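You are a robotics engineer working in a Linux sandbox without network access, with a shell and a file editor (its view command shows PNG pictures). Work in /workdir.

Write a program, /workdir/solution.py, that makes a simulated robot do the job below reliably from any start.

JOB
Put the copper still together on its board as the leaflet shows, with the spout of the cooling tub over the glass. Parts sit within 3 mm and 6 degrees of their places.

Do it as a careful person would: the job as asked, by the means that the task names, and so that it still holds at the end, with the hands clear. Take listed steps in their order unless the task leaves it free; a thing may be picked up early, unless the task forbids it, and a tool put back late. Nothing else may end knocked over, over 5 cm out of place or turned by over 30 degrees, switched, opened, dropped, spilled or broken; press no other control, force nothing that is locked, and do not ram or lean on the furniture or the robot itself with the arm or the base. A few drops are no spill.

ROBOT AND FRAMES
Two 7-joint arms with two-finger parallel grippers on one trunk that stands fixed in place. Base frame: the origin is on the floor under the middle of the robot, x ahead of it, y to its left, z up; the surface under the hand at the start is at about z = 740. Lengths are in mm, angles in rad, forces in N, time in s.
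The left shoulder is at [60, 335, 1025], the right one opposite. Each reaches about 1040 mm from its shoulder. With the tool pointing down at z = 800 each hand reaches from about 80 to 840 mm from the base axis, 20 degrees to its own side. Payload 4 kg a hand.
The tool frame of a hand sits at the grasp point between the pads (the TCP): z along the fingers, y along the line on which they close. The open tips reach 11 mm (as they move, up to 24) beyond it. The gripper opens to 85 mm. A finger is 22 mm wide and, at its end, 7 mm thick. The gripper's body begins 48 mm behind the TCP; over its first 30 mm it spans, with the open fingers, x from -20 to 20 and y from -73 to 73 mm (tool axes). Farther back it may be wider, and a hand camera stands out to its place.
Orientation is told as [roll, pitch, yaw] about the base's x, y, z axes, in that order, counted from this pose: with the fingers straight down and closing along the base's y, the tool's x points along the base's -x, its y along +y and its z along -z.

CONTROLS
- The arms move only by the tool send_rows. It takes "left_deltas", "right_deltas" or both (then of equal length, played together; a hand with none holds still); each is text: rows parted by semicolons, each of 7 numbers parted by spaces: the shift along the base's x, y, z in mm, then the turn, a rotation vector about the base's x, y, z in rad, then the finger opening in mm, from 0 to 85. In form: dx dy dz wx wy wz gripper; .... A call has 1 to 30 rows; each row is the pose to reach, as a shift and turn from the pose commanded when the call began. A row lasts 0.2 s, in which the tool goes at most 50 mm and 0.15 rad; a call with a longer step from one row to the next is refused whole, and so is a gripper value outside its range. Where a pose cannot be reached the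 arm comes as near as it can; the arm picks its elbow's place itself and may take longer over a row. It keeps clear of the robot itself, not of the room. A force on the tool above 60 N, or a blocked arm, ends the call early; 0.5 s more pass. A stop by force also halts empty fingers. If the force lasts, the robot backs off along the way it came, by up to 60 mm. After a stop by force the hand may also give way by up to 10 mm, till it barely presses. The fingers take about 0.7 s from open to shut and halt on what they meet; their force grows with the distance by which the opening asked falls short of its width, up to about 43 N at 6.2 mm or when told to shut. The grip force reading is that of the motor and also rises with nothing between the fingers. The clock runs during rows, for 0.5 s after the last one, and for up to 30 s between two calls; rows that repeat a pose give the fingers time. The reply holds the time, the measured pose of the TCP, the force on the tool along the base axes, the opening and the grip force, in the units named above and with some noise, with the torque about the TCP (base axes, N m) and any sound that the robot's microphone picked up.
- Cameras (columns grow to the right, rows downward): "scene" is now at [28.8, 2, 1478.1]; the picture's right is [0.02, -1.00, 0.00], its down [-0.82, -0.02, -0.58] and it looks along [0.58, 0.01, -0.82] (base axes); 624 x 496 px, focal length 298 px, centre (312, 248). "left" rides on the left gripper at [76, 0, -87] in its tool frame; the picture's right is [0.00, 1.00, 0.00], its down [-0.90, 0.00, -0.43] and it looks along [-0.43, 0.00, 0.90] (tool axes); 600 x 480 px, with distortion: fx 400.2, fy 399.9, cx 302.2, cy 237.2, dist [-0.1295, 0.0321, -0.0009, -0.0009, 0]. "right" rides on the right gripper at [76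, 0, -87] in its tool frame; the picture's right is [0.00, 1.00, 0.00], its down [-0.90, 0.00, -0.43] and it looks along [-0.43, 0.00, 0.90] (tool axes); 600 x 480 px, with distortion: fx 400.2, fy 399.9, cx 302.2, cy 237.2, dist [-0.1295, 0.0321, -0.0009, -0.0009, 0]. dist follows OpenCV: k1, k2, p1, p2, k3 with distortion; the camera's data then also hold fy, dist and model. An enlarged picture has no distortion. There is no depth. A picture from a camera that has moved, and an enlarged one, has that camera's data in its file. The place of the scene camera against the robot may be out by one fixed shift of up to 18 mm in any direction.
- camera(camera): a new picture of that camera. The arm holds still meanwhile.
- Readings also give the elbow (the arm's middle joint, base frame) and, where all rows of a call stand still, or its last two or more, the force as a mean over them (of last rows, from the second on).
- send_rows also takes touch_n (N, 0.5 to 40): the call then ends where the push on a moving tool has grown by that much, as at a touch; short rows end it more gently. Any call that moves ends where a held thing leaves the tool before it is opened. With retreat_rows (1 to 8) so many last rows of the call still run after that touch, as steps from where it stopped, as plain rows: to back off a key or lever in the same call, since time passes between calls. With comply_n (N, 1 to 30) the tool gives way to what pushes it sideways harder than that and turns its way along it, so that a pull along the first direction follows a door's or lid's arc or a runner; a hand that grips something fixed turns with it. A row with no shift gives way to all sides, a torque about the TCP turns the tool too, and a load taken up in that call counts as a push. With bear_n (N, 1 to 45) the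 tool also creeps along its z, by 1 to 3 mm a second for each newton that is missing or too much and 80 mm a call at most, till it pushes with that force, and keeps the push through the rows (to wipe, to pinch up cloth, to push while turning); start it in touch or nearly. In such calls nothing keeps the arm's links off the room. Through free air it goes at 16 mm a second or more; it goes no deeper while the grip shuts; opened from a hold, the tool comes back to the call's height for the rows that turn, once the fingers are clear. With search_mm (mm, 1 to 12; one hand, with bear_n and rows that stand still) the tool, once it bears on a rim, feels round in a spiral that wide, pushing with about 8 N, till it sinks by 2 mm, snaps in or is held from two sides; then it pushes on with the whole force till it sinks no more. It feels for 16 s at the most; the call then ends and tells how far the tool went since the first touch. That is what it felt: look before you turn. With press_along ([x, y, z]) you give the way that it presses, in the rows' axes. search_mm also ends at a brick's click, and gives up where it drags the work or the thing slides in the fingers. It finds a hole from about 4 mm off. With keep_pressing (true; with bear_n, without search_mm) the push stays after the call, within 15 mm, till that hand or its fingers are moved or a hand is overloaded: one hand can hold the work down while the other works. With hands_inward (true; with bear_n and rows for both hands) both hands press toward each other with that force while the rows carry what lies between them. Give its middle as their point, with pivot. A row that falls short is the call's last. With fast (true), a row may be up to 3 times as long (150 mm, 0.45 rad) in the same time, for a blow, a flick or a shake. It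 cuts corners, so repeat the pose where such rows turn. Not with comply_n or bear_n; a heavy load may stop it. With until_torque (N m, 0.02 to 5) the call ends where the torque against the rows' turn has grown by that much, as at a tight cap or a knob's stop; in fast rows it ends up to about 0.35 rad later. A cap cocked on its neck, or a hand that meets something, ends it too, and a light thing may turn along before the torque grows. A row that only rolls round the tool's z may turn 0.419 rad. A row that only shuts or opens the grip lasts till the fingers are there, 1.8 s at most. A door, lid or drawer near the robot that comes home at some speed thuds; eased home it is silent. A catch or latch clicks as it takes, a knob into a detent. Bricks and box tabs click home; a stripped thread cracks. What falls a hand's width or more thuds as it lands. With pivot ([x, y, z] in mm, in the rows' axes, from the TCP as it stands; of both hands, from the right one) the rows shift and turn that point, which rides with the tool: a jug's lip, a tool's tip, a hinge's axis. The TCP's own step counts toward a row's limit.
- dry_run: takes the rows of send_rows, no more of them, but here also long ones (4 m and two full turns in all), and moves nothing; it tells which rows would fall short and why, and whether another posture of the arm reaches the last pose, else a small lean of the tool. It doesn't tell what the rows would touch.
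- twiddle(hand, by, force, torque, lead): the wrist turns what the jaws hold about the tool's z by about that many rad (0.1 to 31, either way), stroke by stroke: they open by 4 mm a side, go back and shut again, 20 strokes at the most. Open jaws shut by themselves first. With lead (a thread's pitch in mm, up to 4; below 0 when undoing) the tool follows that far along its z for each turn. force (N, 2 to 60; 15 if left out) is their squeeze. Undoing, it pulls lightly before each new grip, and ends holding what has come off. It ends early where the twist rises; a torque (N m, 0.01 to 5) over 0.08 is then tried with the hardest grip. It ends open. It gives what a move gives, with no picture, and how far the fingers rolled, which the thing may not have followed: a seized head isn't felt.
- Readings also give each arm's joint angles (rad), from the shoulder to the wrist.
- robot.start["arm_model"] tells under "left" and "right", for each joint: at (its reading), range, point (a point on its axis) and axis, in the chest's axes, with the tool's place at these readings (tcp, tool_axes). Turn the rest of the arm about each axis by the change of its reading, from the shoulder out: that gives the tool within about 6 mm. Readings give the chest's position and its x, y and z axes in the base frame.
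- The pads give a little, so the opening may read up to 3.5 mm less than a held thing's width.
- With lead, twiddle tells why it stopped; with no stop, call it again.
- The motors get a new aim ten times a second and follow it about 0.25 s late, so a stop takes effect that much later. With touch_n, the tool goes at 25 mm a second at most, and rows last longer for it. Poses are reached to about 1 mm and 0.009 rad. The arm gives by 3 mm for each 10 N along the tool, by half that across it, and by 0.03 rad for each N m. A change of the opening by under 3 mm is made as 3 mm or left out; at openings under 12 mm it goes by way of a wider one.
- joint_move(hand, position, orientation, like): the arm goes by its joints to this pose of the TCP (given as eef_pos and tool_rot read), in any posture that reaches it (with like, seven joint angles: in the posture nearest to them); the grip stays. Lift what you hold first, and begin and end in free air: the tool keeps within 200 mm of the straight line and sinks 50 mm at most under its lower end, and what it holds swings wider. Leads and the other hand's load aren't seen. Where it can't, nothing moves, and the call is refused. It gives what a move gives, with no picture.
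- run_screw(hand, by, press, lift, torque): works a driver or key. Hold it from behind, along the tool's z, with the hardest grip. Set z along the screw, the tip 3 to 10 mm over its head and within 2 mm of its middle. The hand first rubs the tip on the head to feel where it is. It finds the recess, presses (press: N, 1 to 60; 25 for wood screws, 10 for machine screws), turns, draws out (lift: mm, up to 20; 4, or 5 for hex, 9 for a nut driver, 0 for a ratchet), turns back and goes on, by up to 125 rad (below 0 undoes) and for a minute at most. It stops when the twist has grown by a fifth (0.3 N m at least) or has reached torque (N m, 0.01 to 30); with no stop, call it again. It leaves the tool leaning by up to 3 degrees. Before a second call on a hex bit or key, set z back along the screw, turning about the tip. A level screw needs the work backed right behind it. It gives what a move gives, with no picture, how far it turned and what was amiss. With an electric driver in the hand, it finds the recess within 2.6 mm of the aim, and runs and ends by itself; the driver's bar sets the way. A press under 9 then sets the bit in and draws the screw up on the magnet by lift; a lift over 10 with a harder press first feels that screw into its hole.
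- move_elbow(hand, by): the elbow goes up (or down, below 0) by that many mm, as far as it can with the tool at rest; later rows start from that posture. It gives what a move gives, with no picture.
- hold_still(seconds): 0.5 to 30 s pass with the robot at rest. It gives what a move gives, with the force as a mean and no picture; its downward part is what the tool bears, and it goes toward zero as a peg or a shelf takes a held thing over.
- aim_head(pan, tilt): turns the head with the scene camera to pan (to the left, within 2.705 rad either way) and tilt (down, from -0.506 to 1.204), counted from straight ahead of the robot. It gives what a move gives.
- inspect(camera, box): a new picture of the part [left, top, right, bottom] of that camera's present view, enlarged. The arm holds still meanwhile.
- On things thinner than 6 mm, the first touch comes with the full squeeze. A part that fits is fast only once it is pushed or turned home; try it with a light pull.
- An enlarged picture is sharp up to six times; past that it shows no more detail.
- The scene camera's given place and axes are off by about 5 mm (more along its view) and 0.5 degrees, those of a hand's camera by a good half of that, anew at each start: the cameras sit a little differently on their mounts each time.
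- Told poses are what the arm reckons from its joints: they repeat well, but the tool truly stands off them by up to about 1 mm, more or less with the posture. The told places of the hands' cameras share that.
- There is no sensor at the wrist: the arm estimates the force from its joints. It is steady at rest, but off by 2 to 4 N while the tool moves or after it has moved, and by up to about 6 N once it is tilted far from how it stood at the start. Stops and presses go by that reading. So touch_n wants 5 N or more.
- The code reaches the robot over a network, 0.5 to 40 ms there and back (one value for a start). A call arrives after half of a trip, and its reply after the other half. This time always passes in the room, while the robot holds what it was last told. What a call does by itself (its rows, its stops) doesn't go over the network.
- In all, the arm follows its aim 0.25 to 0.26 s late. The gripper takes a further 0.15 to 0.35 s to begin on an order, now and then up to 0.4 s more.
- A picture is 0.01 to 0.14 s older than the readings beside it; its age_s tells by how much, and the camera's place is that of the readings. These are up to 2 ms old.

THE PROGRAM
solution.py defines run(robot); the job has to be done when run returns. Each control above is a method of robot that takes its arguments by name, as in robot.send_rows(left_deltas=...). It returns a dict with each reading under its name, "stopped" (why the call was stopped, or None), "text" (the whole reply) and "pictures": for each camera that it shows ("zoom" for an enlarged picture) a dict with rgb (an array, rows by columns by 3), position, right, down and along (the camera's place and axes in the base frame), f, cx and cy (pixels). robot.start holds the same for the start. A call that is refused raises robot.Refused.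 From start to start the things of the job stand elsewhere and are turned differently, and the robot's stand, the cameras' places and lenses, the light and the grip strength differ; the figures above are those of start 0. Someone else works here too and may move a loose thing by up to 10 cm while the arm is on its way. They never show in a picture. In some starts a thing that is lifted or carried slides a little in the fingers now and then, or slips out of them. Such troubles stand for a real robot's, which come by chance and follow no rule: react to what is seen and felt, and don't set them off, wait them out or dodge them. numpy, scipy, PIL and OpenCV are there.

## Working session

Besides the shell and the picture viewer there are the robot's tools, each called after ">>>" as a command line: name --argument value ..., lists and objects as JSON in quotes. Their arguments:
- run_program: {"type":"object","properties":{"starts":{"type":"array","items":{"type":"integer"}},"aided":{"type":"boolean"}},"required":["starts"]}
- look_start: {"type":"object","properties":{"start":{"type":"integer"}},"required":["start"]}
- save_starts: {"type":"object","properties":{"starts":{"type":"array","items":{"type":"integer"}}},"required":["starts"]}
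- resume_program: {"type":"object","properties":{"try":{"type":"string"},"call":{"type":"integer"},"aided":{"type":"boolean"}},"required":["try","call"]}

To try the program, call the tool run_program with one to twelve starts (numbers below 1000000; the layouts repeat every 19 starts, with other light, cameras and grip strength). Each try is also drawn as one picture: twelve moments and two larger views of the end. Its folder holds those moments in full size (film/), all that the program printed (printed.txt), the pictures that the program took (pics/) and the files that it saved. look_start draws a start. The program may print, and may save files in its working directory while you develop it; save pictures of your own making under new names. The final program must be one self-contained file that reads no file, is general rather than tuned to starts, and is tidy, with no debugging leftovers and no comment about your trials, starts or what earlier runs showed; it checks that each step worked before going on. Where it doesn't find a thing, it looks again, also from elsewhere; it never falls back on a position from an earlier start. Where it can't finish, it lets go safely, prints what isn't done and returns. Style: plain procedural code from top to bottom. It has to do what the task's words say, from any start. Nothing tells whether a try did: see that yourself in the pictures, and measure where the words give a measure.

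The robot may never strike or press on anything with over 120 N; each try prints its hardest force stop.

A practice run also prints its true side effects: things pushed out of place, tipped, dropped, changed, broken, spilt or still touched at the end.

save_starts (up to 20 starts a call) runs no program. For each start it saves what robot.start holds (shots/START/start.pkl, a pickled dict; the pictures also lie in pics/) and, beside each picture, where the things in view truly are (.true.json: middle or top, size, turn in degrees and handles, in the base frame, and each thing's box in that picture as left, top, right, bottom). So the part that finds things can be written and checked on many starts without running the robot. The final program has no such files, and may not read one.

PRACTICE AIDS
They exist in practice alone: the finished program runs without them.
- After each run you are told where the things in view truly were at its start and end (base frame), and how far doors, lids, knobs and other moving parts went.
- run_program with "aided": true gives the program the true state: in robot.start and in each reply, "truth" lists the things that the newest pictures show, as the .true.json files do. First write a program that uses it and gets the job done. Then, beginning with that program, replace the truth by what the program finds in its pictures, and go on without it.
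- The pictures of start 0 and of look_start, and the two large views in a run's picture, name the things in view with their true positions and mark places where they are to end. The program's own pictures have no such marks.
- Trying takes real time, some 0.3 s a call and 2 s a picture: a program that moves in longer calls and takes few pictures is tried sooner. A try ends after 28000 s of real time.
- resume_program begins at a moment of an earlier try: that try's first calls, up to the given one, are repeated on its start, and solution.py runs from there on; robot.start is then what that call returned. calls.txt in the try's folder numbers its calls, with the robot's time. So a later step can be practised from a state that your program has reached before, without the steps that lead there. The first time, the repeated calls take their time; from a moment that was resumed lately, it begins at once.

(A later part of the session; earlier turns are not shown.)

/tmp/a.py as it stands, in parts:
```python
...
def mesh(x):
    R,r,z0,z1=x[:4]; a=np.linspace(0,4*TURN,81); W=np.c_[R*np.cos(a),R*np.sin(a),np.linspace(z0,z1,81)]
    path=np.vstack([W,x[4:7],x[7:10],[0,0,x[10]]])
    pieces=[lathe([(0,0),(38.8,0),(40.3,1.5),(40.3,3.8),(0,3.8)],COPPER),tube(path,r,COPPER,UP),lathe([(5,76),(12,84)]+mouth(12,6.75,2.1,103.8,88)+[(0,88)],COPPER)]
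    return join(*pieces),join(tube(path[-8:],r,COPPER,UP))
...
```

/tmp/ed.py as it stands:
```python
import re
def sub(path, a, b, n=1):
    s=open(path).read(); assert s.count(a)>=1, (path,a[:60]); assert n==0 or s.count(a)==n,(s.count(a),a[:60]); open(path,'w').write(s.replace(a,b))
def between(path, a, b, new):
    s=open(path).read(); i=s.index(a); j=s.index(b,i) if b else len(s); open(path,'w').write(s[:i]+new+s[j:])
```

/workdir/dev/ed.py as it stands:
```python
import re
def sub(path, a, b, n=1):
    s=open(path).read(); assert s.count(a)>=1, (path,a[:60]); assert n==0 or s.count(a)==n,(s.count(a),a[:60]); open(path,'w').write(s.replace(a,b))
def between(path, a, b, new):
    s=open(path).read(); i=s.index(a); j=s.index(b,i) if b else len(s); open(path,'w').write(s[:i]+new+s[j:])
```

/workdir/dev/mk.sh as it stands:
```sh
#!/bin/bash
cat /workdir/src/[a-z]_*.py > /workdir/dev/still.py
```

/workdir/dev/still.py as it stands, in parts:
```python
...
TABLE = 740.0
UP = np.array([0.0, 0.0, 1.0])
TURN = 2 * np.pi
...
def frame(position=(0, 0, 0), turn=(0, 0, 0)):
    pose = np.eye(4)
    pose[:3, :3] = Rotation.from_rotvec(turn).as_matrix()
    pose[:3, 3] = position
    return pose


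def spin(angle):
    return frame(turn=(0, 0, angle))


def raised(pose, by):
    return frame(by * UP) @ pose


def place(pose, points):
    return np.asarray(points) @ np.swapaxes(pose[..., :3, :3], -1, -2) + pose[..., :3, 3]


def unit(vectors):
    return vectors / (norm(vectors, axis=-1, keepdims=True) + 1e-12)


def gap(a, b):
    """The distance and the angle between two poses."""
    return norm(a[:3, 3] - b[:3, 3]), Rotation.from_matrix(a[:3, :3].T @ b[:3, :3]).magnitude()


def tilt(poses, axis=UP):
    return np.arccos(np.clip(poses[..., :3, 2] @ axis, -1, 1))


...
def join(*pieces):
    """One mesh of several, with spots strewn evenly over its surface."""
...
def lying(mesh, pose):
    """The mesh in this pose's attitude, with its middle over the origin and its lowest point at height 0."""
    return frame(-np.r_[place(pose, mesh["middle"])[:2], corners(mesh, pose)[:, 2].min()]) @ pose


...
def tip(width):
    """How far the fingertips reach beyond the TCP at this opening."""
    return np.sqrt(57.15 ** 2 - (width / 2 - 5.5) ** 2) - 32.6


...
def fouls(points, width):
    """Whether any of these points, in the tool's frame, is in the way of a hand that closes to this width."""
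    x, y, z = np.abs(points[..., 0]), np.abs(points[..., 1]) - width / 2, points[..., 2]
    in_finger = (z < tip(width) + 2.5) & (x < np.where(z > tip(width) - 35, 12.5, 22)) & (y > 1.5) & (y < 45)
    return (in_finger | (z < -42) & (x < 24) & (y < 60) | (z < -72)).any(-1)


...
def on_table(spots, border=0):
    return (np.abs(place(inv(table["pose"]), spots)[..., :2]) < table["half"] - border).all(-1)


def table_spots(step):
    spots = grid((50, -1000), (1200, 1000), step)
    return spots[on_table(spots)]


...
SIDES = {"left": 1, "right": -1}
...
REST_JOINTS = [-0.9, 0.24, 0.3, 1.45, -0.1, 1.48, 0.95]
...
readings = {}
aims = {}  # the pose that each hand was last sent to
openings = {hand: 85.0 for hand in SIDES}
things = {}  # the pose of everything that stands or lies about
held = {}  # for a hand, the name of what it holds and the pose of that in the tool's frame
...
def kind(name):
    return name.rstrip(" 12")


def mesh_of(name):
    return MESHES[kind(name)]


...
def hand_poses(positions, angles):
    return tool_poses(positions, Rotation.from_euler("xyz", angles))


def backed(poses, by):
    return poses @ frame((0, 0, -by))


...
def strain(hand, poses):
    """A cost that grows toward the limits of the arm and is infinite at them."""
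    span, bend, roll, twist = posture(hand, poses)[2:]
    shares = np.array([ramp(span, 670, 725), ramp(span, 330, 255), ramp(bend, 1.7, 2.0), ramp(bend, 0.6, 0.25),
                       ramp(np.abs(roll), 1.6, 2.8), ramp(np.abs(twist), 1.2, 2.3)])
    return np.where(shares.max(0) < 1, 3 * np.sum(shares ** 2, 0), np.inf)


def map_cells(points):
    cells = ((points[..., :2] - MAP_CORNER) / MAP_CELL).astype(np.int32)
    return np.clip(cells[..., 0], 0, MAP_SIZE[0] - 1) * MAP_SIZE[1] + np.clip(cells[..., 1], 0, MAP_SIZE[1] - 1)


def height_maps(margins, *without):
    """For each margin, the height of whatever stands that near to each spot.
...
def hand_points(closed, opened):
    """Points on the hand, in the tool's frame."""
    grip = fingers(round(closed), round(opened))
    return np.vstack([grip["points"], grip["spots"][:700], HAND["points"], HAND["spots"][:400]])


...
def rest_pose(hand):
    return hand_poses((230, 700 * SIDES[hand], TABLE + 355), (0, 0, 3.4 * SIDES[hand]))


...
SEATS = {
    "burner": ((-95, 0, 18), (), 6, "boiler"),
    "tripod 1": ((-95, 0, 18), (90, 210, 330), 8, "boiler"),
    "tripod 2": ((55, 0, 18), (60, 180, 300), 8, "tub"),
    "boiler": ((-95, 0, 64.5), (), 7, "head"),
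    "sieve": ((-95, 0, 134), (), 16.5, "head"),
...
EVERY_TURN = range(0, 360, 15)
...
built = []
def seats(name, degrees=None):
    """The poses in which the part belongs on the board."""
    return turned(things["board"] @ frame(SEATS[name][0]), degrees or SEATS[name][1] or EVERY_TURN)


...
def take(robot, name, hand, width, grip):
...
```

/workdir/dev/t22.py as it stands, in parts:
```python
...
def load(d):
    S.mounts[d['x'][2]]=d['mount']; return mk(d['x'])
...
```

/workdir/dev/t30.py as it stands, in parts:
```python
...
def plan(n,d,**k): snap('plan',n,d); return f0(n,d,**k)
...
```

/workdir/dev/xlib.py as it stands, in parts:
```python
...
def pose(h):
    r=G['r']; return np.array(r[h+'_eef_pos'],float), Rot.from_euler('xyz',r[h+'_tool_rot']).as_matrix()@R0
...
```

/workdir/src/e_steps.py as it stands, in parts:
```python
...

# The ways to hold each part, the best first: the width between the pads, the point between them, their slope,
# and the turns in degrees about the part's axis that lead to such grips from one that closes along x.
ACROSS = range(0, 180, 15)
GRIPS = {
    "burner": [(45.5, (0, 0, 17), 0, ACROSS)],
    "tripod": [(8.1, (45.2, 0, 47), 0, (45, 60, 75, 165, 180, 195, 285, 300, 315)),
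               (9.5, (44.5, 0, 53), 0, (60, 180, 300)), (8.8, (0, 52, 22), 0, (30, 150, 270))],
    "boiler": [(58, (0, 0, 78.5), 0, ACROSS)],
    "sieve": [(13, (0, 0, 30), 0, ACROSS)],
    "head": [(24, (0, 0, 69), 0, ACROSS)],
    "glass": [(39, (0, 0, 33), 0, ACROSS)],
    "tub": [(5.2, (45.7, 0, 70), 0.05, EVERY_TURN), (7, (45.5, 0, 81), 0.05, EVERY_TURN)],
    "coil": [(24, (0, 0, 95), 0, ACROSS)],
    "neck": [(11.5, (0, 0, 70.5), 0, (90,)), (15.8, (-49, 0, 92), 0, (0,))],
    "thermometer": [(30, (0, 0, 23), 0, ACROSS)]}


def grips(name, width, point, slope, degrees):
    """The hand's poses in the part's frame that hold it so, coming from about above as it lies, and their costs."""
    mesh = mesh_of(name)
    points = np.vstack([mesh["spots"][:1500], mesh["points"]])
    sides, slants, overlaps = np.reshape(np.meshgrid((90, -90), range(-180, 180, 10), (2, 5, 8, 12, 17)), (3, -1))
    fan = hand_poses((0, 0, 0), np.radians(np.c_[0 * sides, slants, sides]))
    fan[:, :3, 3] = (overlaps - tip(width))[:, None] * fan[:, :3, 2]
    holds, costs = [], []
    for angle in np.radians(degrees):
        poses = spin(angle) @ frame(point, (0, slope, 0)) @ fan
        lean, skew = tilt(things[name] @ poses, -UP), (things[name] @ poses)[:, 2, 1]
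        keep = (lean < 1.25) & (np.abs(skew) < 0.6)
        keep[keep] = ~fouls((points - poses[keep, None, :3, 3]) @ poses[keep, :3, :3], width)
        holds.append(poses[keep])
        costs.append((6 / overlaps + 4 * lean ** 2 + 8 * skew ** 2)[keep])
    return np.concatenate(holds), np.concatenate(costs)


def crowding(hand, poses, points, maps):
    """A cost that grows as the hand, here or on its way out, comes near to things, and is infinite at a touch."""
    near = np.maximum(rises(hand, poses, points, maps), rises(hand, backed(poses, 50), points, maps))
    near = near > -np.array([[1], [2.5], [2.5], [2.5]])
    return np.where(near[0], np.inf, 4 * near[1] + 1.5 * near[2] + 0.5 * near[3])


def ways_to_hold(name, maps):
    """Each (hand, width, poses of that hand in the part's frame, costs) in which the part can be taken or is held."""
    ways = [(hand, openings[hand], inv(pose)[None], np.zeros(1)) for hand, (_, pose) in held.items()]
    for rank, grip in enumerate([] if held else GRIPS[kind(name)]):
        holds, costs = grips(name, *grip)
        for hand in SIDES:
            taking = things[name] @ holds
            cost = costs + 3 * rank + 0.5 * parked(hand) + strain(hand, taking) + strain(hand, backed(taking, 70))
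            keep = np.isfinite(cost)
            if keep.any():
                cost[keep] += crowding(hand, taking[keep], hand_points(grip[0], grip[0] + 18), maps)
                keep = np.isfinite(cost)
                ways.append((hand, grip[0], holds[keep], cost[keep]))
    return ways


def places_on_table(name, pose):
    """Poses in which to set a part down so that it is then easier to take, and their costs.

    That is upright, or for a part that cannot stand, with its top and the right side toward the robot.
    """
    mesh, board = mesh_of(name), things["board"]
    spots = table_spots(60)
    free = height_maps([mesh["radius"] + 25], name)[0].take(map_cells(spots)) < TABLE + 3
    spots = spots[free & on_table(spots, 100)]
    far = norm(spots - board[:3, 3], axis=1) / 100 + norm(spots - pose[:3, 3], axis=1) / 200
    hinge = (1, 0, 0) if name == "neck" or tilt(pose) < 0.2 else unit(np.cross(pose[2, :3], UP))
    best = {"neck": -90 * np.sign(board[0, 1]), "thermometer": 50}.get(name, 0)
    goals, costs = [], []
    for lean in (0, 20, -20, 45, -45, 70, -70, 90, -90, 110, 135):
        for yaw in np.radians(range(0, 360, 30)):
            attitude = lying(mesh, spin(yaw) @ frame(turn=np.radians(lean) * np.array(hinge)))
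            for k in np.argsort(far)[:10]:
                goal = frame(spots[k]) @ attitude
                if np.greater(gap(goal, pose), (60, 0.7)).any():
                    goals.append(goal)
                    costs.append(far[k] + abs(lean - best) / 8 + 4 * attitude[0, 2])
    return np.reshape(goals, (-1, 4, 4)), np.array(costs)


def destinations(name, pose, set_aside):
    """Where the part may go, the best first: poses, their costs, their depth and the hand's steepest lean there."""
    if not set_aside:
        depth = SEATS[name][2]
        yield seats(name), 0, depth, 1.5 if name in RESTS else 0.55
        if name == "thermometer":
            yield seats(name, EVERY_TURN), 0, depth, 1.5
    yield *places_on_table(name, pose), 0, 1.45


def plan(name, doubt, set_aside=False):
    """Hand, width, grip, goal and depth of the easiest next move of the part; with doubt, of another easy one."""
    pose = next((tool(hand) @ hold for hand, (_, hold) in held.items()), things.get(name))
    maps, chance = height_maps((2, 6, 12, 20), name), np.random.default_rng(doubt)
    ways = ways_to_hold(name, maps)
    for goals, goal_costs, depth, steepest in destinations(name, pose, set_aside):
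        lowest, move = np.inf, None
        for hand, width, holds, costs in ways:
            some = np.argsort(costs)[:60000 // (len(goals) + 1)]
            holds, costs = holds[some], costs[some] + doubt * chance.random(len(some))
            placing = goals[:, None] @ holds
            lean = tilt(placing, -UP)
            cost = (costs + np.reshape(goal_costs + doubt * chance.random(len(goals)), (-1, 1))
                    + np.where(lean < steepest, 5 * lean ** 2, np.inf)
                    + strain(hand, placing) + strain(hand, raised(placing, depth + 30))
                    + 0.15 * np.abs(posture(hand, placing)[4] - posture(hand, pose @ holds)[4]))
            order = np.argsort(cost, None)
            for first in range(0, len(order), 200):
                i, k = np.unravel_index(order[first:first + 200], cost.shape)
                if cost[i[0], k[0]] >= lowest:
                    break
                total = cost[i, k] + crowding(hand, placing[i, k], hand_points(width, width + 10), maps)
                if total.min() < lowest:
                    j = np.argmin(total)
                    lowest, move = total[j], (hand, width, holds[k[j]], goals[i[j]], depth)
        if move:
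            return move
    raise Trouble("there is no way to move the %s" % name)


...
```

View /workdir/pics/a.png

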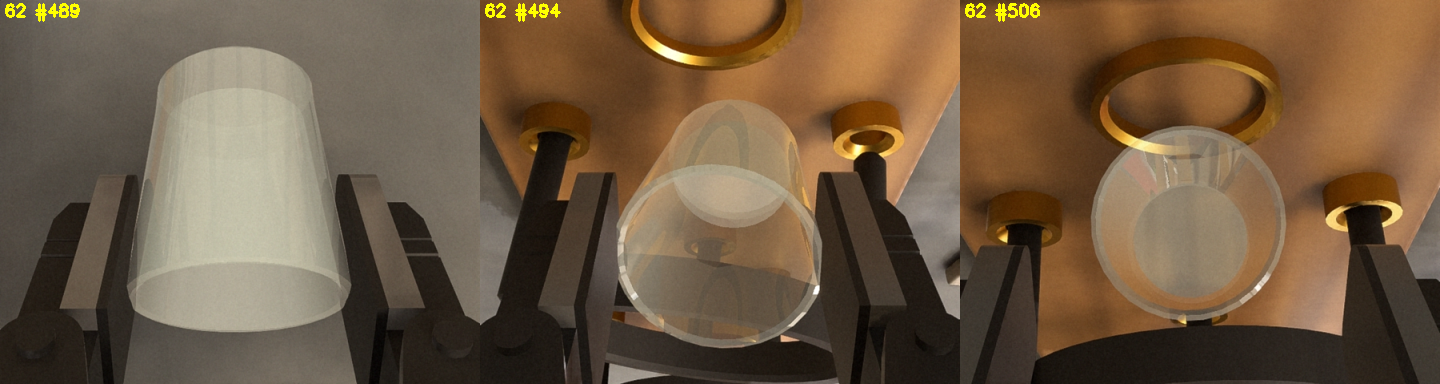

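```bash
cd /workdir && cat > dev/t31.py <<'E'
"""offline: random fallen parts, ideal execution. t31.py N [parts]"""
import sys; sys.path.insert(0,'/workdir/dev')
import pickle,copy,time,collections
from dl import *
def restore(st):
    for k in ('things','missing','held','aims','openings','readings','table','mounts','lenses'):
        getattr(S,k).clear(); getattr(S,k).update(copy.deepcopy(st[k]))
    S.built[:]=st['built']
def settle(mesh,P):
    com=mesh['spots'].mean(0); pts=mesh['points']-com; up=P[2,:3].copy(); up0=up.copy()
    h=lambda u:-(pts@u.T).min(0)
    for _ in range(400):
        a=unit(np.cross(up,[0.3,0.5,0.81])); b=np.cross(up,a); t=np.linspace(0,TURN,24,endpoint=False)[:,None]
        c=unit(up+0.03*(np.cos(t)*a+np.sin(t)*b)); k=h(c).argmin()
        if h(c)[k]>h(up[None])[0]-0.02: break
        up=c[k]
    if up[2]>0.997: up=UP
    ang=np.arccos(np.clip(up@up0,-1,1))
    return lying(mesh,P@frame(turn=unit(np.cross(up,up0))*ang)),ang
def at_rest():
    for h in SIDES: S.aims[h]=rest_pose(h); S.readings[h+'_eef_pos']=rest_pose(h)[:3,3]; S.readings[h+'_tool_rot']=[0,0,3.4*SIDES[h]]; S.readings[h+'_joint angles']=REST_JOINTS; S.openings[h]=85
def scene(st,name,rng):
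    restore(st); at_rest(); S.held.clear()
    for n in SEATS:
        if n==name: break
        S.things[n]=seats(n)[0]; S.built.append(n)
    m=mesh_of(name); a=S.things.pop(name)[:3,3]; b=seats(name)[0][:3,3]; hm=height_maps([2])[0]
    while True:
        P,_=settle(m,frame(turn=Rotation.random(random_state=rng).as_rotvec()))
        if tilt(P)<0.05 and rng.random()<0.85: continue
        if tilt(P)>3.0 and rng.random()<0.7: continue
        for _ in range(30):
            p=a+(b-a)*rng.random()**1.5+rng.normal(0,45,3); p[2]=TABLE; Q=frame(p)@P; pts=place(Q,np.vstack([m['spots'][:1500],m['points']]))
            need=(hm.take(map_cells(pts))-pts[:,2]).max()
            if on_table(pts).all() and (need<0.5 or abs(need-18)<0.5 and hm.take(map_cells(place(Q,m['middle'])))>TABLE+17):
                S.things[name]=raised(Q,max(need,0)); return
def play(name,rng,limit=10):
    m=mesh_of(name); steps=['%.0f'%np.degrees(tilt(S.things[name]))]
    for turn in range(1,limit+1):
        try: hand,width,grip,goal,depth=plan(name,max(turn-2,0))
        except Trouble: steps.append('X'); return False,steps
        steps.append('[%s %.2f %.2f]'%(width,tilt(S.things[name]@grip,-UP),tilt(goal@grip,-UP)))
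        if depth: return True,steps
        P,ang=settle(m,goal); p=place(goal,m['middle']); p[2]=TABLE
        if tilt(P)>0.05:
            P=spin(rng.normal(0,0.1+0.6*ang))@P; p[:2]+=rng.normal(0,3+20*ang,2)
        S.things[name]=frame(p)@P; steps.append('%.0f>%.0f'%(np.degrees(tilt(goal)),np.degrees(tilt(P))))
    return False,steps
STATES=[pickle.load(open('/workdir/dev/states_021_start%d.pkl'%k,'rb'))[0] for k in range(60,66)]
if __name__=='__main__':
    N=int(sys.argv[1]); verbose=N<=12
    for name in sys.argv[2:] or [n for n in SEATS if n!='tripod 1']:
        res=[]; t0=time.time()
        for k in range(N):
            rng=np.random.default_rng(k); scene(STATES[k%6],name,rng); P=S.things[name]
            ok,steps=play(name,rng); res.append((ok,sum(s[0]=='[' for s in steps)))
            if verbose or not ok or res[-1][1]>3: print('  ',k,name,ok,P[:3,3].round(),P[:2,2],' '.join(steps)[:170])
        print(name,'ok %d/%d'%(sum(o for o,_ in res),N),'moves',sorted(collections.Counter(n for o,n in res if o).items()),'%.0fs'%(time.time()-t0),flush=True)
E
export OMP_NUM_THREADS=1; (python dev/t31.py 24 burner "tripod 2" boiler sieve head > /tmp/a.log 2>&1 &); python dev/t31.py 24 glass tub coil neck thermometer > /tmp/b.log 2>&1; sleep 5; cat /tmp/a.log /tmp/b.log | cut -c1-170
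```

```text
   9 burner True [399. 390. 767.] [-0.93 -0.23] 106 [45.5 0.19 0.72] 70>90 [45.5 0.53 0.18] 70>90 [45.5 0.18 0.18] 70>90 [45.5 0.18 0.18] 70>90 [45.5 0.19 0.19] 70>90 [45
   10 burner False [416. 179. 770.] [0.37 0.5 ] 141 X
   13 burner True [338. 505. 770.] [ 0.27 -0.56] 141 [45.5 0.38 0.19] 110>141 [45.5 0.37 0.18] 110>141 [45.5 0.55 0.70] 70>90 [45.5 1.05 0.52]
   16 burner True [426. 343. 763.] [-1.    0.02] 90 [45.5 0.21 0.40] 70>90 [45.5 0.05 0.35] 70>90 [45.5 0.41 0.47] 45>0 [45.5 0.00 0.00]
   19 burner True [293. 389. 770.] [-0.61  0.14] 141 [45.5 0.33 0.44] 135>141 [45.5 0.37 0.53] 90>90 [45.5 0.35 0.44] 45>0 [45.5 0.00 0.00]
   20 burner False [304. 242. 763.] [-0.07  1.  ] 90 X
   21 burner True [544. 432. 763.] [0.83 0.55] 90 [45.5 0.35 0.07] 70>90 [45.5 0.18 0.18] 70>90 [45.5 0.18 0.18] 70>90 [45.5 0.18 0.18] 70>90 [45.5 0.18 0.61] 45>0 [45.5 
burner ok 22/24 moves [(1, 4), (2, 8), (3, 5), (4, 3), (6, 1), (8, 1)] 52s
   8 tripod 2 False [ 473. -154.  794.] [0.01 0.  ] 180 [8.1 0.01 0.79] 135>180 [8.1 0.17 0.62] 135>180 [8.1 0.17 0.61] 135>180 [8.1 0.01 0.79] 135>180 [8.1 0.00 0.79] 13
   13 tripod 2 False [ 399. -260.  794.] [-0.  0.] 180 [8.1 0.17 1.08] 110>180 [8.1 0.17 0.61] 135>179 [8.1 0.17 0.61] 135>179 [8.1 0.18 0.84] 135>179 [8.1 0.17 0.62] 135
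   15 tripod 2 False [ 417. -200.  812.] [0.   0.01] 179 [8.1 0.16 1.05] 110>180 [8.1 0.17 0.61] 135>180 [8.1 0.17 0.61] 135>179 [8.1 0.17 0.64] 135>179 [8.1 0.17 0.66] 1
   19 tripod 2 False [ 383. -288.  794.] [0.01 0.01] 179 [8.1 0.18 0.83] 135>179 [8.1 0.17 0.64] 135>180 [8.1 0.17 0.73] 135>179 [8.1 0.16 0.61] 135>179 [8.1 0.16 0.62] 1
tripod 2 ok 20/24 moves [(1, 19), (2, 1)] 63s
   2 boiler False [546. 292. 808.] [ 0.71 -0.51] 120 X
   8 boiler False [628. 422. 808.] [0.8  0.34] 120 X
   14 boiler False [647. 301. 808.] [ 0.42 -0.76] 120 X
boiler ok 21/24 moves [(1, 8), (2, 13)] 21s
   0 sieve True [399. 104. 781.] [-0.3   0.82] 119 [13 0.17 0.36] 90>119 [13 0.16 0.35] 90>119 [13 0.17 0.70] 70>0 [13 0.00 0.00]
   2 sieve False [376. 279. 763.] [ 0.72 -0.51] 119 X
   3 sieve True [258. 152. 763.] [0.88 0.05] 119 [13 0.33 0.18] 90>119 [13 0.17 0.36] 90>119 [13 0.17 0.36] 90>119 [13 0.17 0.36] 90>119 [13 0.17 0.36] 90>119 [13 0.17 0.
   4 sieve True [ 534. -299.  763.] [0.82 0.32] 119 [13 0.19 0.37] 90>119 [13 0.17 0.36] 90>119 [13 0.17 0.36] 90>119 [13 0.16 0.35] 90>119 [13 0.17 0.36] 90>119 [13 0.16
   5 sieve False [603.  10. 763.] [-0.38  0.79] 119 [13 0.16 0.35] 90>119 [13 0.16 0.35] 90>119 [13 0.16 0.35] 90>119 [13 0.17 0.36] 90>119 [13 0.17 0.36] 90>119 [13 0.17
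   6 sieve False [474.  73. 781.] [-0.49 -0.73] 119 X
   10 sieve False [439. -83. 781.] [0.55 0.69] 119 X
   11 sieve False [567.  62. 763.] [-0.32  0.82] 119 X
   12 sieve False [274.  85. 763.] [0.62 0.62] 119 X
   14 sieve False [367. 206. 763.] [ 0.42 -0.77] 119 X
   15 sieve True [273. 152. 763.] [-0.05 -0.88] 119 [13 0.17 0.36] 90>119 [13 0.17 0.36] 90>119 [13 0.16 0.35] 90>119 [13 0.17 0.36] 90>119 [13 0.16 0.35] 90>119 [13 0.17
   17 sieve False [590.   5. 763.] [-0.56  0.67] 119 [13 0.17 0.36] 90>119 [13 0.17 0.36] 90>119 X
   18 sieve True [301. 148. 763.] [ 0.54 -0.7 ] 119 [13 0.23 0.40] 90>119 [13 0.16 0.35] 90>119 [13 0.17 0.70] 70>0 [13 0.00 0.00]
   22 sieve False [365.  53. 763.] [0.84 0.25] 119 X
   23 sieve False [566.  24. 763.] [-0.19  0.86] 119 X
sieve ok 14/24 moves [(1, 1), (2, 5), (3, 3), (4, 2), (7, 1), (8, 1), (10, 1)] 46s
   8 head False [648. 210. 790.] [0.78 0.32] 123 X
head ok 23/24 moves [(1, 8), (2, 13), (3, 2)] 18s
   6 glass True [ 471. -406.  756.] [-0.55 -0.83] 85 [39 0.27 0.44] 45>85 [39 0.09 0.61] 45>85 [39 0.28 0.43] 70>85 [39 0.12 0.62] 45>85 [39 0.09 0.35] 70>85 [39 0.27 0.5
   7 glass True [ 567. -294.  756.] [-0.95 -0.3 ] 85 [39 0.14 0.62] 45>85 [39 0.27 0.44] 45>85 [39 0.44 0.27] 45>85 [39 0.27 0.44] 45>85 [39 0.44 0.27] 45>85 [39 0.19 0.6
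   9 glass True [ 333. -305.  756.] [0.99 0.1 ] 85 [39 0.18 0.63] 45>85 [39 0.42 0.37] 90>85 [39 0.10 0.61] 45>85 [39 0.09 0.61] 45>85 [39 0.26 0.44] 45>85 [39 0.09 0.61]
   13 glass True [ 521. -375.  784.] [-0.  0.] 180 [39 0.00 0.79] 135>85 [39 0.32 0.47] 45>85 [39 0.30 0.46] 45>85 [39 0.61 0.10] 45>85 [39 0.27 0.44] 45>85 [39 0.78 0.35
   15 glass True [ 480. -238.  756.] [-0.07 -0.99] 85 [39 0.32 0.46] 45>85 [39 0.12 0.62] 45>85 [39 0.31 0.46] 45>85 [39 0.36 0.49] 70>85 [39 0.96 0.52]
   16 glass False [ 412. -503.  756.] [0.02 1.  ] 85 [39 0.26 0.44] 45>85 [39 0.08 0.17] 70>85 [39 0.10 0.18] 70>85 [39 0.12 0.36] 70>85 [39 0.12 0.62] 45>85 [39 0.25 0.6
   19 glass True [ 491. -337.  756.] [-0.97  0.24] 85 [39 0.43 0.27] 45>85 [39 0.10 0.61] 45>85 [39 0.14 0.62] 45>85 [39 0.97 0.52]
   22 glass True [ 352. -324.  756.] [0.96 0.26] 85 [39 0.23 0.40] 70>85 [39 0.10 0.35] 70>85 [39 0.09 0.61] 45>85 [39 0.10 0.61] 45>85 [39 0.23 0.64] 45>85 [39 0.10 0.35
glass ok 23/24 moves [(1, 5), (2, 8), (3, 3), (4, 1), (5, 1), (7, 2), (8, 1), (9, 2)] 66s
   2 tub False [ 639. -283.  784.] [ 0.81 -0.58] 87 X
   4 tub False [ 592. -305.  822.] [0. 0.] 180 X
   8 tub False [ 664. -302.  784.] [0.92 0.38] 86 X
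   10 tub False [ 610. -293.  784.] [0.6 0.8] 86 X
   12 tub False [ 616. -320.  784.] [0.7  0.72] 87 X
   13 tub False [ 688. -317.  822.] [-0.  0.] 180 X
   15 tub False [ 376. -300.  822.] [-0.    0.01] 179 X
   16 tub False [ 644. -215.  784.] [-1.    0.02] 86 X
   18 tub False [ 766. -210.  784.] [ 0.66 -0.75] 86 X
   22 tub False [ 534. -299.  784.] [0.96 0.27] 86 X
tub ok 14/24 moves [(1, 9), (2, 5)] 24s
   4 coil True [587. -95. 780.] [0.91 0.4 ] 97 [24 0.08 0.53] 70>97 [24 0.13 0.00] 90>97 [24 0.13 0.35] 70>97 [24 0.13 0.35] 70>97 [24 0.30 0.17] 70>97 [24 0.13 0.35] 70>
   6 coil True [643.  29. 780.] [-0.55 -0.82] 99 [24 0.04 0.18] 90>99 [24 0.06 0.18] 90>99 [24 0.34 0.46] 70>99 [24 0.39 0.27] 70>99 [24 1.22 0.52]
   7 coil True [ 582. -201.  781.] [-0.95 -0.28] 97 [24 0.48 0.03] 70>97 [24 0.24 0.40] 70>97 [24 0.43 0.35] 70>97 [24 0.36 0.26] 70>97 [24 0.34 0.47] 70>97 [24 0.24 0.21
   8 coil False [ 633. -129.  780.] [0.9  0.42] 98 [24 0.04 0.17] 90>98 [24 0.31 0.17] 70>98 [24 0.31 0.18] 70>98 [24 0.31 0.17] 70>98 [24 0.27 0.42] 70>98 [24 0.14 0.00]
   10 coil True [ 579. -166.  780.] [0.58 0.8 ] 98 [24 0.51 0.14] 70>98 [24 0.34 0.21] 70>98 [24 0.35 0.22] 70>98 [24 0.19 0.37] 70>98 [24 0.34 0.21] 70>98 [24 0.34 0.21]
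   11 coil False [ 564. -267.  780.] [-0.36  0.92] 98 [24 0.24 0.40] 70>98 [24 0.15 0.35] 70>98 [24 0.14 0.35] 70>98 [24 0.14 0.35] 70>97 [24 0.15 0.36] 70>98 [24 0.32 0.
   12 coil True [ 623. -237.  780.] [0.69 0.71] 97 [24 0.05 0.17] 90>97 [24 0.39 0.30] 70>97 [24 0.13 0.35] 70>97 [24 0.30 0.17] 70>97 [24 0.29 0.43] 70>97 [24 1.24 0.52]
   13 coil True [ 602. -158.  780.] [ 0.48 -0.87] 98 [24 0.14 0.35] 70>98 [24 0.33 0.19] 70>98 [24 0.25 0.40] 70>98 [24 0.24 0.40] 70>98 [24 0.15 0.35] 70>98 [24 0.50 0.4
   18 coil True [693. -94. 781.] [ 0.6  -0.79] 99 [24 0.08 0.19] 90>99 [24 0.20 0.56] 70>99 [24 0.34 0.19] 70>99 [24 0.25 0.40] 70>99 [24 0.06 0.18] 90>99 [24 0.07 0.19] 
   19 coil True [ 645. -254.  780.] [-0.96  0.25] 98 [24 0.13 0.35] 70>98 [24 0.14 0.35] 70>97 [24 0.83 0.10] 45>0 [24 0.17 0.17]
   21 coil True [ 616. -128.  780.] [ 0.48 -0.86] 99 [24 0.17 0.36] 70>99 [24 0.17 0.35] 70>99 [24 0.07 0.53] 70>99 [24 0.34 0.18] 70>99 [24 0.25 0.40] 70>99 [24 0.34 0.6
   23 coil True [ 562. -264.  780.] [-0.25  0.96] 99 [24 0.05 0.53] 70>99 [24 0.07 0.53] 70>99 [24 0.34 0.18] 70>99 [24 0.34 0.18] 70>99 [24 0.34 0.18] 70>99 [24 0.34 0.1
coil ok 22/24 moves [(1, 1), (2, 9), (3, 2), (4, 1), (5, 1), (6, 1), (7, 3), (8, 2), (9, 1), (10, 1)] 109s
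   0 neck False [487. -87. 768.] [-0.11  0.99] 91 X
   1 neck False [450.  44. 837.] [ 0.42 -0.14] 154 X
   3 neck False [410.  39. 769.] [ 0.45 -0.89] 92 X
   4 neck False [360. -81. 769.] [-0.95 -0.3 ] 92 X
   5 neck False [248. -16. 822.] [0.1  0.32] 161 [11.5 0.18 0.80] 135>92 X
   6 neck False [453.  64. 768.] [-0.77 -0.63] 91 X
   7 neck False [462. -54. 768.] [-0.8  0.6] 91 X
   8 neck False [443. 111. 838.] [-0.26 -0.29] 157 X
   9 neck False [482.  19. 750.] [ 0.96 -0.28] 91 X
   10 neck False [ 320. -177.  822.] [-0.22  0.23] 162 [11.5 0.03 0.84] 135>92 X
   11 neck False [366. -77. 768.] [-0.49  0.87] 91 X
   12 neck False [485. -34. 838.] [0.31 0.24] 157 X
   13 neck False [466. -59. 768.] [-0.96  0.29] 92 X
   14 neck False [467.  85. 837.] [-0.35  0.25] 155 X
   15 neck False [413.  43. 768.] [-1.    0.04] 92 X
   16 neck False [448. -67. 769.] [-0.48 -0.88] 92 X
   18 neck False [483. -87. 768.] [-0.5   0.86] 91 X
   19 neck False [463. -71. 769.] [-0.93  0.36] 92 X
   20 neck False [525. 114. 840.] [-0.31 -0.08] 161 X
   21 neck False [390.  39. 768.] [-0.87 -0.49] 91 X
   23 neck False [438. -44. 768.] [-0.19  0.98] 92 X
neck ok 3/24 moves [(1, 3)] 20s
   3 thermometer False [348. -82. 759.] [0.42 0.64] 50 X
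   13 thermometer False [582. -95. 768.] [-0.  0.] 180 [30 0.00 0.79] 135>179 [30 0.18 0.96] 135>179 [30 0.01 0.79] 135>179 [30 0.16 0.61] 135>179 [30 0.01 0.79] 135>180 
   15 thermometer False [ 354. -188.  786.] [-0.   -0.01] 179 X
thermometer ok 21/24 moves [(1, 19), (2, 2)] 15s
```

```bash
cd /workdir && cat > /tmp/e1.py <<'E'
import sys; sys.path.insert(0,'/workdir/dev')
from ed import *
p='/workdir/src/e_steps.py'
between(p,'# The ways to hold each part','def crowding','''# The ways to hold each part, the best first: the width between the pads, the point between them, their slope,
# and the turns in degrees about the part's axis that lead to such grips from one that closes along x.
ACROSS = range(0, 180, 15)
OFF_LEGS = (45, 60, 75, 165, 180, 195, 285, 300, 315)
GRIPS = {
    "burner": [(45.5, (0, 0, 17), 0, ACROSS)],
    "tripod": [(8.1, (45.2, 0, 47), 0, OFF_LEGS), (9.5, (44.5, 0, 53), 0, (60, 180, 300)),
               (8.8, (0, 52, 22), 0, (30, 150, 270))],
    "boiler": [(58, (0, 0, 78.5), 0, ACROSS)],
    "sieve": [(13, (0, 0, 30), 0, ACROSS)],
    "head": [(24, (0, 0, 69), 0, ACROSS)],
    "glass": [(39, (0, 0, 33), 0, ACROSS)],
    "tub": [(5.2, (45.7, 0, 70), 0.05, EVERY_TURN), (7, (45.5, 0, 81), 0.05, EVERY_TURN)],
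    "coil": [(24, (0, 0, 95), 0, ACROSS)],
    "neck": [(11.5, (0, 0, 70.5), 0, (90,)), (15.8, (-49, 0, 92), 0, (0,))],
    "thermometer": [(30, (0, 0, 23), 0, ACROSS)]}
# Further ways to hold a part that has fallen over.
SPARE_GRIPS = {
    "burner": [(46, (0, 0, 8), 0, ACROSS)],
    "tripod": [(11.9, (45.6, 0, 47.5), 1.57, OFF_LEGS)],
    "boiler": [(58, (0, 0, 83), 0, ACROSS), (3.6, (27.2, 0, 80), 0, EVERY_TURN)],
    "sieve": [(3.6, (17, 0, 1.8), 1.57, EVERY_TURN), (49.2, (0, 0, 2), 0, ACROSS)],
    "head": [(49.4, (0, 0, 6), 0, ACROSS)],
    "glass": [(36.5, (0, 0, 18), 0, ACROSS)],
    "tub": [(6.4, (60, 0, 18), 0, (90,))],
    "coil": [(9, (29.1, 0, 55), 0, (180, 225, 270, 315))],
    "neck": [(15.8, (-49, 0, 96), 0, (0,)), (11.5, (75, 0, 30), 0, (0,)),
             *[(11.5, (x, 0, 70.5 - 0.165 * x), -1.41, (0,)) for x in (0, -25, 30)]],
    "thermometer": [(6, (0, 0, 7), 0, ACROSS)]}


def grips(name, fallen, width, point, slope, degrees):
    """The hand's poses in the part's frame that hold it so, coming from about above as it lies, and their costs."""
    mesh = mesh_of(name)
    points = np.vstack([mesh["spots"][:1500], mesh["points"]])
    sides, slants, overlaps, offsets = np.reshape(np.meshgrid(
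        (90, -90), range(-180, 180, 10), (2, 5, 8, 12, 17), (-7, 0, 7) if fallen else 0), (4, -1))
    fan = hand_poses((0, 0, 0), np.radians(np.c_[0 * sides, slants, sides]))
    fan[:, :3, 3] = (overlaps - tip(width))[:, None] * fan[:, :3, 2] + offsets[:, None] * fan[:, :3, 0]
    holds, costs = [], []
    for angle in np.radians(degrees):
        poses = spin(angle) @ frame(point, (0, slope, 0)) @ fan
        lean, skew = tilt(things[name] @ poses, -UP), (things[name] @ poses)[:, 2, 1]
        keep = (lean < 1.25) & (np.abs(skew) < 0.6)
        keep[keep] = ~fouls((points - poses[keep, None, :3, 3]) @ poses[keep, :3, :3], width)
        holds.append(poses[keep])
        costs.append((6 / overlaps + np.abs(offsets) / 5 + 4 * lean ** 2 + 8 * skew ** 2)[keep])
    return np.concatenate(holds), np.concatenate(costs)


''')
between(p,'    for rank, grip in enumerate([] if held','        for hand in SIDES:\n            taking','''    fallen = not held and tilt(things[name]) > 0.1
    for rank, grip in enumerate([] if held else GRIPS[kind(name)] + SPARE_GRIPS[kind(name)] * fallen):
        holds, costs = grips(name, fallen, *grip)
''')
sub(p,'costs + 3 * rank +','costs + 3 * np.sqrt(rank) +')
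sub(p,'fallen = not held and tilt(things[name]) > 0.1','fallen = not held and bool(tilt(things[name]) > 0.1)')
between(p,'def places_on_table','def destinations','''def ways_to_lie(name, pose):
    """Attitudes in which to let go of a part on the table, their costs, and whether it then stands upright.

    The best is that it comes to rest upright, or if it cannot stand, with the right side up for its way to the still.
    """
    mesh = mesh_of(name)
    hinge = np.array((1, 0, 0) if name == "neck" or tilt(pose) < 0.2 else unit(np.cross(pose[2, :3], UP)))
    best = {"neck": -90 * np.sign(things["board"][0, 1]), "thermometer": 50}.get(name, 0)
    leans = np.arange(-180, 181, 5)
    attitudes = [lying(mesh, frame(turn=lean * hinge)) for lean in np.radians(leans)]
    heights = np.array([place(attitude, mesh["spots"].mean(0))[2] for attitude in attitudes])
    ends = np.arange(len(leans))
    for _ in leans:
        nearby = np.clip(ends + np.arange(-2, 3)[:, None], 0, len(leans) - 1)
        ends = nearby[np.argmin(heights[nearby], 0), np.arange(len(leans))]
    misses = np.abs(leans[ends] - best)
    worst = np.maximum.reduce([np.roll(misses, shift) for shift in range(-2, 3)])
    return [(attitudes[k], worst[k] / 8 + (heights[k] - heights[ends[k]]) / 4, leans[ends[k]] == 0)
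            for k in range(len(leans)) if -100 < leans[k] < 150 and (ends[k] == k or leans[k] % 20 == 0)]


def retaking(goals, maps):
    """The cost of reaching for a part that lies so, with the hand slanting in from the part's top."""
    yaws = np.arctan2(goals[:, 1, 2], goals[:, 0, 2])
    poses = hand_poses(np.c_[goals[:, :2, 3], 0 * yaws + TABLE + 50], np.c_[0 * yaws, 0 * yaws + 0.95, yaws])
    costs = [strain(hand, poses) + crowding(hand, poses, hand_points(60, 60), maps) for hand in SIDES]
    return np.minimum(np.min(costs, 0), 8)


def places_on_table(name, pose, maps):
    """Poses in which to set a part down so that it is then easier to take, and their costs."""
    mesh, spots = mesh_of(name), table_spots(60)
    free = height_maps([mesh["radius"] + 25], name)[0].take(map_cells(spots)) < TABLE + 3
    spots = spots[free & on_table(spots, 100)]
    far = norm(spots - things["board"][:3, 3], axis=1) / 100 + norm(spots - pose[:3, 3], axis=1) / 200
    stands = np.array([frame(spots[k], yaw * UP) for k in np.argsort(far)[:10] for yaw in np.radians(range(0, 360, 30))])
    goals, costs = [], []
    for attitude, cost, upright in ways_to_lie(name, pose):
        goals.append(stands @ attitude)
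        costs.append(cost + np.repeat(np.sort(far)[:10], 12) + (0 if upright else retaking(goals[-1], maps)))
    goals, costs = np.concatenate(goals), np.concatenate(costs)
    new = [np.greater(gap(goal, pose), (60, 0.7)).any() for goal in goals]
    return goals[new], costs[new]


''')
sub(p,'def destinations(name, pose, set_aside):','def destinations(name, pose, maps, set_aside):')
sub(p,'places_on_table(name, pose), 0','places_on_table(name, pose, maps), 0')
sub(p,'in destinations(name, pose, set_aside)','in destinations(name, pose, maps, set_aside)')
sub(p,"+ strain(hand, placing) + strain(hand, raised(placing, depth + 30))","+ strain(hand, placing)\n                    + np.maximum(strain(hand, raised(placing, depth + 30)), strain(hand, backed(placing, 55)))")
E
python /tmp/e1.py && dev/mk.sh && export OMP_NUM_THREADS=1 && python - <<'E'
import sys; sys.path.insert(0,'dev')
from t31 import *
restore(STATES[0])
for n in SEATS:
    if n=='tripod 1': continue
    for own in ([0,0.5] if n in('tripod 2','tub','coil') else [0]):
        w=ways_to_lie(n,frame(turn=(1.5,0,0))@spin(own))
        print(n,[(round(np.degrees(tilt(a))),round(float(c),1),int(u)) for a,c,u in w])
E
```

```text
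burner [(90, 11.2, 0), (80, 11.6, 0), (60, 14.5, 1), (40, 2.7, 1), (20, 1.7, 1), (0, 0.0, 1), (20, 1.6, 1), (40, 2.7, 1), (60, 14.5, 1), (80, 11.6, 0), (90, 11.2, 0), (100, 17.7, 0), (120, 18.2, 0), (140, 17.5, 0)]
tripod 2 [(90, 11.2, 0), (80, 12.8, 0), (60, 14.6, 0), (40, 5.4, 1), (20, 3.5, 1), (0, 0.0, 1), (20, 3.5, 1), (40, 5.3, 1), (60, 14.6, 0), (80, 12.8, 0), (90, 11.2, 0), (100, 22.8, 0), (120, 31.6, 0), (140, 29.7, 0)]
tripod 2 [(80, 8.9, 0), (65, 8.1, 0), (60, 8.6, 0), (40, 9.5, 0), (20, 2.0, 1), (0, 0.0, 1), (20, 4.1, 1), (40, 6.5, 1), (60, 14.3, 0), (80, 12.8, 0), (90, 22.5, 0), (100, 33.7, 0), (120, 32.7, 0), (140, 30.2, 0)]
boiler [(80, 17.0, 0), (60, 4.8, 1), (40, 4.2, 1), (20, 2.8, 1), (0, 0.0, 1), (20, 2.8, 1), (40, 4.2, 1), (60, 4.8, 1), (80, 17.0, 0), (100, 16.4, 0), (120, 15.0, 0), (140, 24.1, 0)]
sieve [(80, 16.2, 0), (60, 4.3, 1), (40, 3.4, 1), (20, 1.9, 1), (0, 0.0, 1), (20, 1.9, 1), (40, 3.4, 1), (60, 4.4, 1), (80, 16.2, 0), (100, 15.8, 0), (120, 15.0, 0), (140, 16.6, 0)]
head [(80, 16.0, 0), (60, 7.5, 0), (40, 8.0, 0), (20, 1.5, 1), (0, 0.0, 1), (20, 1.5, 1), (40, 8.0, 0), (60, 7.5, 0), (80, 16.0, 0), (100, 15.8, 0), (120, 15.0, 0), (140, 16.7, 0)]
glass [(85, 10.6, 0), (80, 11.0, 0), (60, 12.2, 0), (40, 12.7, 0), (20, 1.0, 1), (0, 0.0, 1), (20, 1.1, 1), (40, 12.7, 0), (60, 12.2, 0), (80, 11.0, 0), (85, 10.6, 0), (100, 12.0, 0), (120, 13.3, 0), (140, 24.4, 0)]
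tub [(85, 10.6, 0), (80, 11.1, 0), (60, 12.3, 0), (40, 14.9, 1), (20, 2.9, 1), (0, 0.0, 1), (20, 2.9, 1), (40, 14.9, 1), (60, 12.3, 0), (80, 11.1, 0), (85, 10.6, 0), (100, 12.9, 0), (120, 15.1, 0), (140, 27.8, 0)]
tub [(85, 10.6, 0), (80, 11.1, 0), (60, 12.3, 0), (40, 14.8, 1), (20, 2.8, 1), (0, 0.0, 1), (20, 2.9, 1), (40, 14.9, 1), (60, 12.3, 0), (80, 11.1, 0), (85, 10.6, 0), (100, 12.9, 0), (120, 15.1, 0), (140, 27.8, 0)]
coil [(80, 14.5, 0), (60, 15.7, 0), (40, 4.4, 1), (20, 2.8, 1), (0, 0.0, 1), (20, 2.9, 1), (40, 4.5, 1), (60, 15.4, 0), (80, 14.3, 0), (100, 12.5, 0), (120, 14.8, 0), (140, 19.0, 0)]
coil [(80, 14.7, 0), (60, 15.9, 0), (40, 4.4, 1), (20, 2.8, 1), (0, 0.0, 1), (20, 2.9, 1), (40, 4.5, 1), (60, 15.6, 0), (80, 14.4, 0), (100, 12.5, 0), (120, 14.9, 0), (140, 19.1, 0)]
neck [(90, 22.5, 0), (80, 24.5, 0), (60, 28.8, 0), (40, 32.4, 0), (20, 34.7, 0), (0, 35.2, 0), (20, 12.2, 0), (40, 9.9, 0), (60, 6.3, 0), (80, 2.0, 0), (90, 0.0, 0), (100, 1.4, 0), (120, 4.5, 0), (140, 6.7, 0)]
thermometer [(90, 17.5, 0), (80, 17.6, 0), (60, 12.7, 0), (50, 12.5, 0), (40, 13.1, 0), (20, 13.8, 0), (0, 14.0, 0), (20, 1.3, 0), (40, 0.6, 0), (50, 0.0, 0), (60, 0.2, 0), (80, 5.1, 0), (90, 5.0, 0), (100, 5.3, 0), (120, 18.4, 0), (140, 18.0, 0)]
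```

```bash
cd /workdir && python - <<'E'
import sys; sys.path.insert(0,'dev')
from ed import *
sub('dev/t31.py',"        if tilt(P)>3.0 and","        if name=='neck' and abs(tilt(P)-1.57)>0.2: continue\n        if tilt(P)>3.0 and")
E
export OMP_NUM_THREADS=1; (python dev/t31.py 24 burner "tripod 2" boiler sieve head > /tmp/a.log 2>&1 &); python dev/t31.py 24 glass tub coil neck thermometer > /tmp/b.log 2>&1; sleep 15; cat /tmp/a.log /tmp/b.log | cut -c1-170
```

```text
   10 burner False [416. 179. 770.] [0.37 0.5 ] 141 X
burner ok 23/24 moves [(1, 4), (2, 15), (3, 4)] 71s
tripod 2 ok 24/24 moves [(1, 19), (2, 5)] 43s
   2 boiler False [546. 292. 808.] [ 0.71 -0.51] 120 X
   14 boiler False [647. 301. 808.] [ 0.42 -0.76] 120 X
boiler ok 22/24 moves [(1, 8), (2, 13), (3, 1)] 76s
sieve ok 24/24 moves [(1, 1), (2, 23)] 96s
   8 head False [648. 210. 790.] [0.78 0.32] 123 X
head ok 23/24 moves [(1, 8), (2, 15)] 37s
glass ok 24/24 moves [(1, 12), (2, 12)] 44s
   2 tub False [ 639. -283.  784.] [ 0.81 -0.58] 87 X
   4 tub False [ 592. -305.  822.] [0. 0.] 180 X
   8 tub False [ 664. -302.  784.] [0.92 0.38] 86 X
   13 tub False [ 688. -317.  822.] [-0.  0.] 180 X
   15 tub False [ 376. -300.  822.] [-0.    0.01] 179 X
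   16 tub False [ 644. -215.  784.] [-1.    0.02] 86 X
   18 tub False [ 766. -210.  784.] [ 0.66 -0.75] 86 X
   22 tub False [ 534. -299.  784.] [0.96 0.27] 86 X
tub ok 16/24 moves [(1, 8), (2, 8)] 47s
coil ok 24/24 moves [(1, 1), (2, 23)] 58s
   0 neck False [487. -87. 768.] [-0.11  0.99] 91 X
   1 neck False [485. -34. 769.] [-0.42  0.91] 92 X
   4 neck False [360. -81. 769.] [-0.95 -0.3 ] 92 [15.8 0.04 0.00] 90>92 [15.8 0.03 0.00] 90>92 [15.8 0.03 0.00] 90>92 [15.8 0.03 0.00] 90>92 [15.8 0.03 0.00] 90>92 [15.8
   8 neck True [462.  32. 768.] [-0.99  0.16] 91 [15.8 0.01 0.00] 90>92 [15.8 0.03 0.00] 90>92 [15.8 0.15 0.17] 90>92 [15.8 0.03 0.00] 90>92 [15.8 0.15 0.17] 90>92 [11.5 
   9 neck True [482.  19. 750.] [ 0.96 -0.28] 91 [15.8 0.15 0.17] 90>92 [15.8 0.03 0.00] 90>92 [15.8 0.03 0.00] 90>92 [15.8 0.03 0.00] 90>92 [11.5 0.87 1.45]
   10 neck False [ 464. -214.  769.] [-0.33  0.94] 92 X
   11 neck False [366. -77. 768.] [-0.49  0.87] 91 [11.5 0.02 0.00] 90>92 [11.5 0.03 0.00] 90>92 [11.5 0.03 0.00] 90>92 [11.5 0.03 0.00] 90>92 [11.5 0.03 0.00] 90>92 [15.
   12 neck False [485. -93. 769.] [-0.2   0.98] 92 X
   13 neck False [453. -31. 768.] [-1.    0.01] 91 [15.8 0.02 0.00] 90>92 [15.8 0.03 0.00] 90>92 [15.8 0.03 0.00] 90>92 [15.8 0.03 0.00] 90>92 [15.8 0.03 0.00] 90>92 [15.
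   17 neck False [437. -44. 768.] [0.46 0.89] 91 X
   18 neck False [483. -87. 768.] [-0.5   0.86] 91 X
   19 neck False [463. -71. 769.] [-0.93  0.36] 92 [15.8 0.21 0.17] 90>92 [15.8 0.03 0.00] 90>92 [15.8 0.15 0.17] 90>92 [15.8 0.03 0.00] 90>92 [11.5 0.03 0.00] 90>92 [15.
neck ok 14/24 moves [(1, 9), (2, 3), (5, 1), (6, 1)] 141s
   3 thermometer False [348. -82. 759.] [0.42 0.64] 50 X
   13 thermometer False [582. -95. 768.] [-0.  0.] 180 [30 0.00 0.70] 140>179 [30 0.01 0.70] 140>179 [30 0.01 0.70] 140>179 [6 0.16 0.54] 140>179 [6 0.17 0.71] 140>179 [3
   15 thermometer True [ 354. -188.  786.] [-0.   -0.01] 179 [6 0.16 0.53] 140>179 [30 0.01 0.70] 140>179 [6 0.16 0.55] 140>179 [6 0.17 0.64] 140>179 [6 0.17 0.60] 140>17
thermometer ok 22/24 moves [(1, 19), (2, 2), (7, 1)] 73s
```

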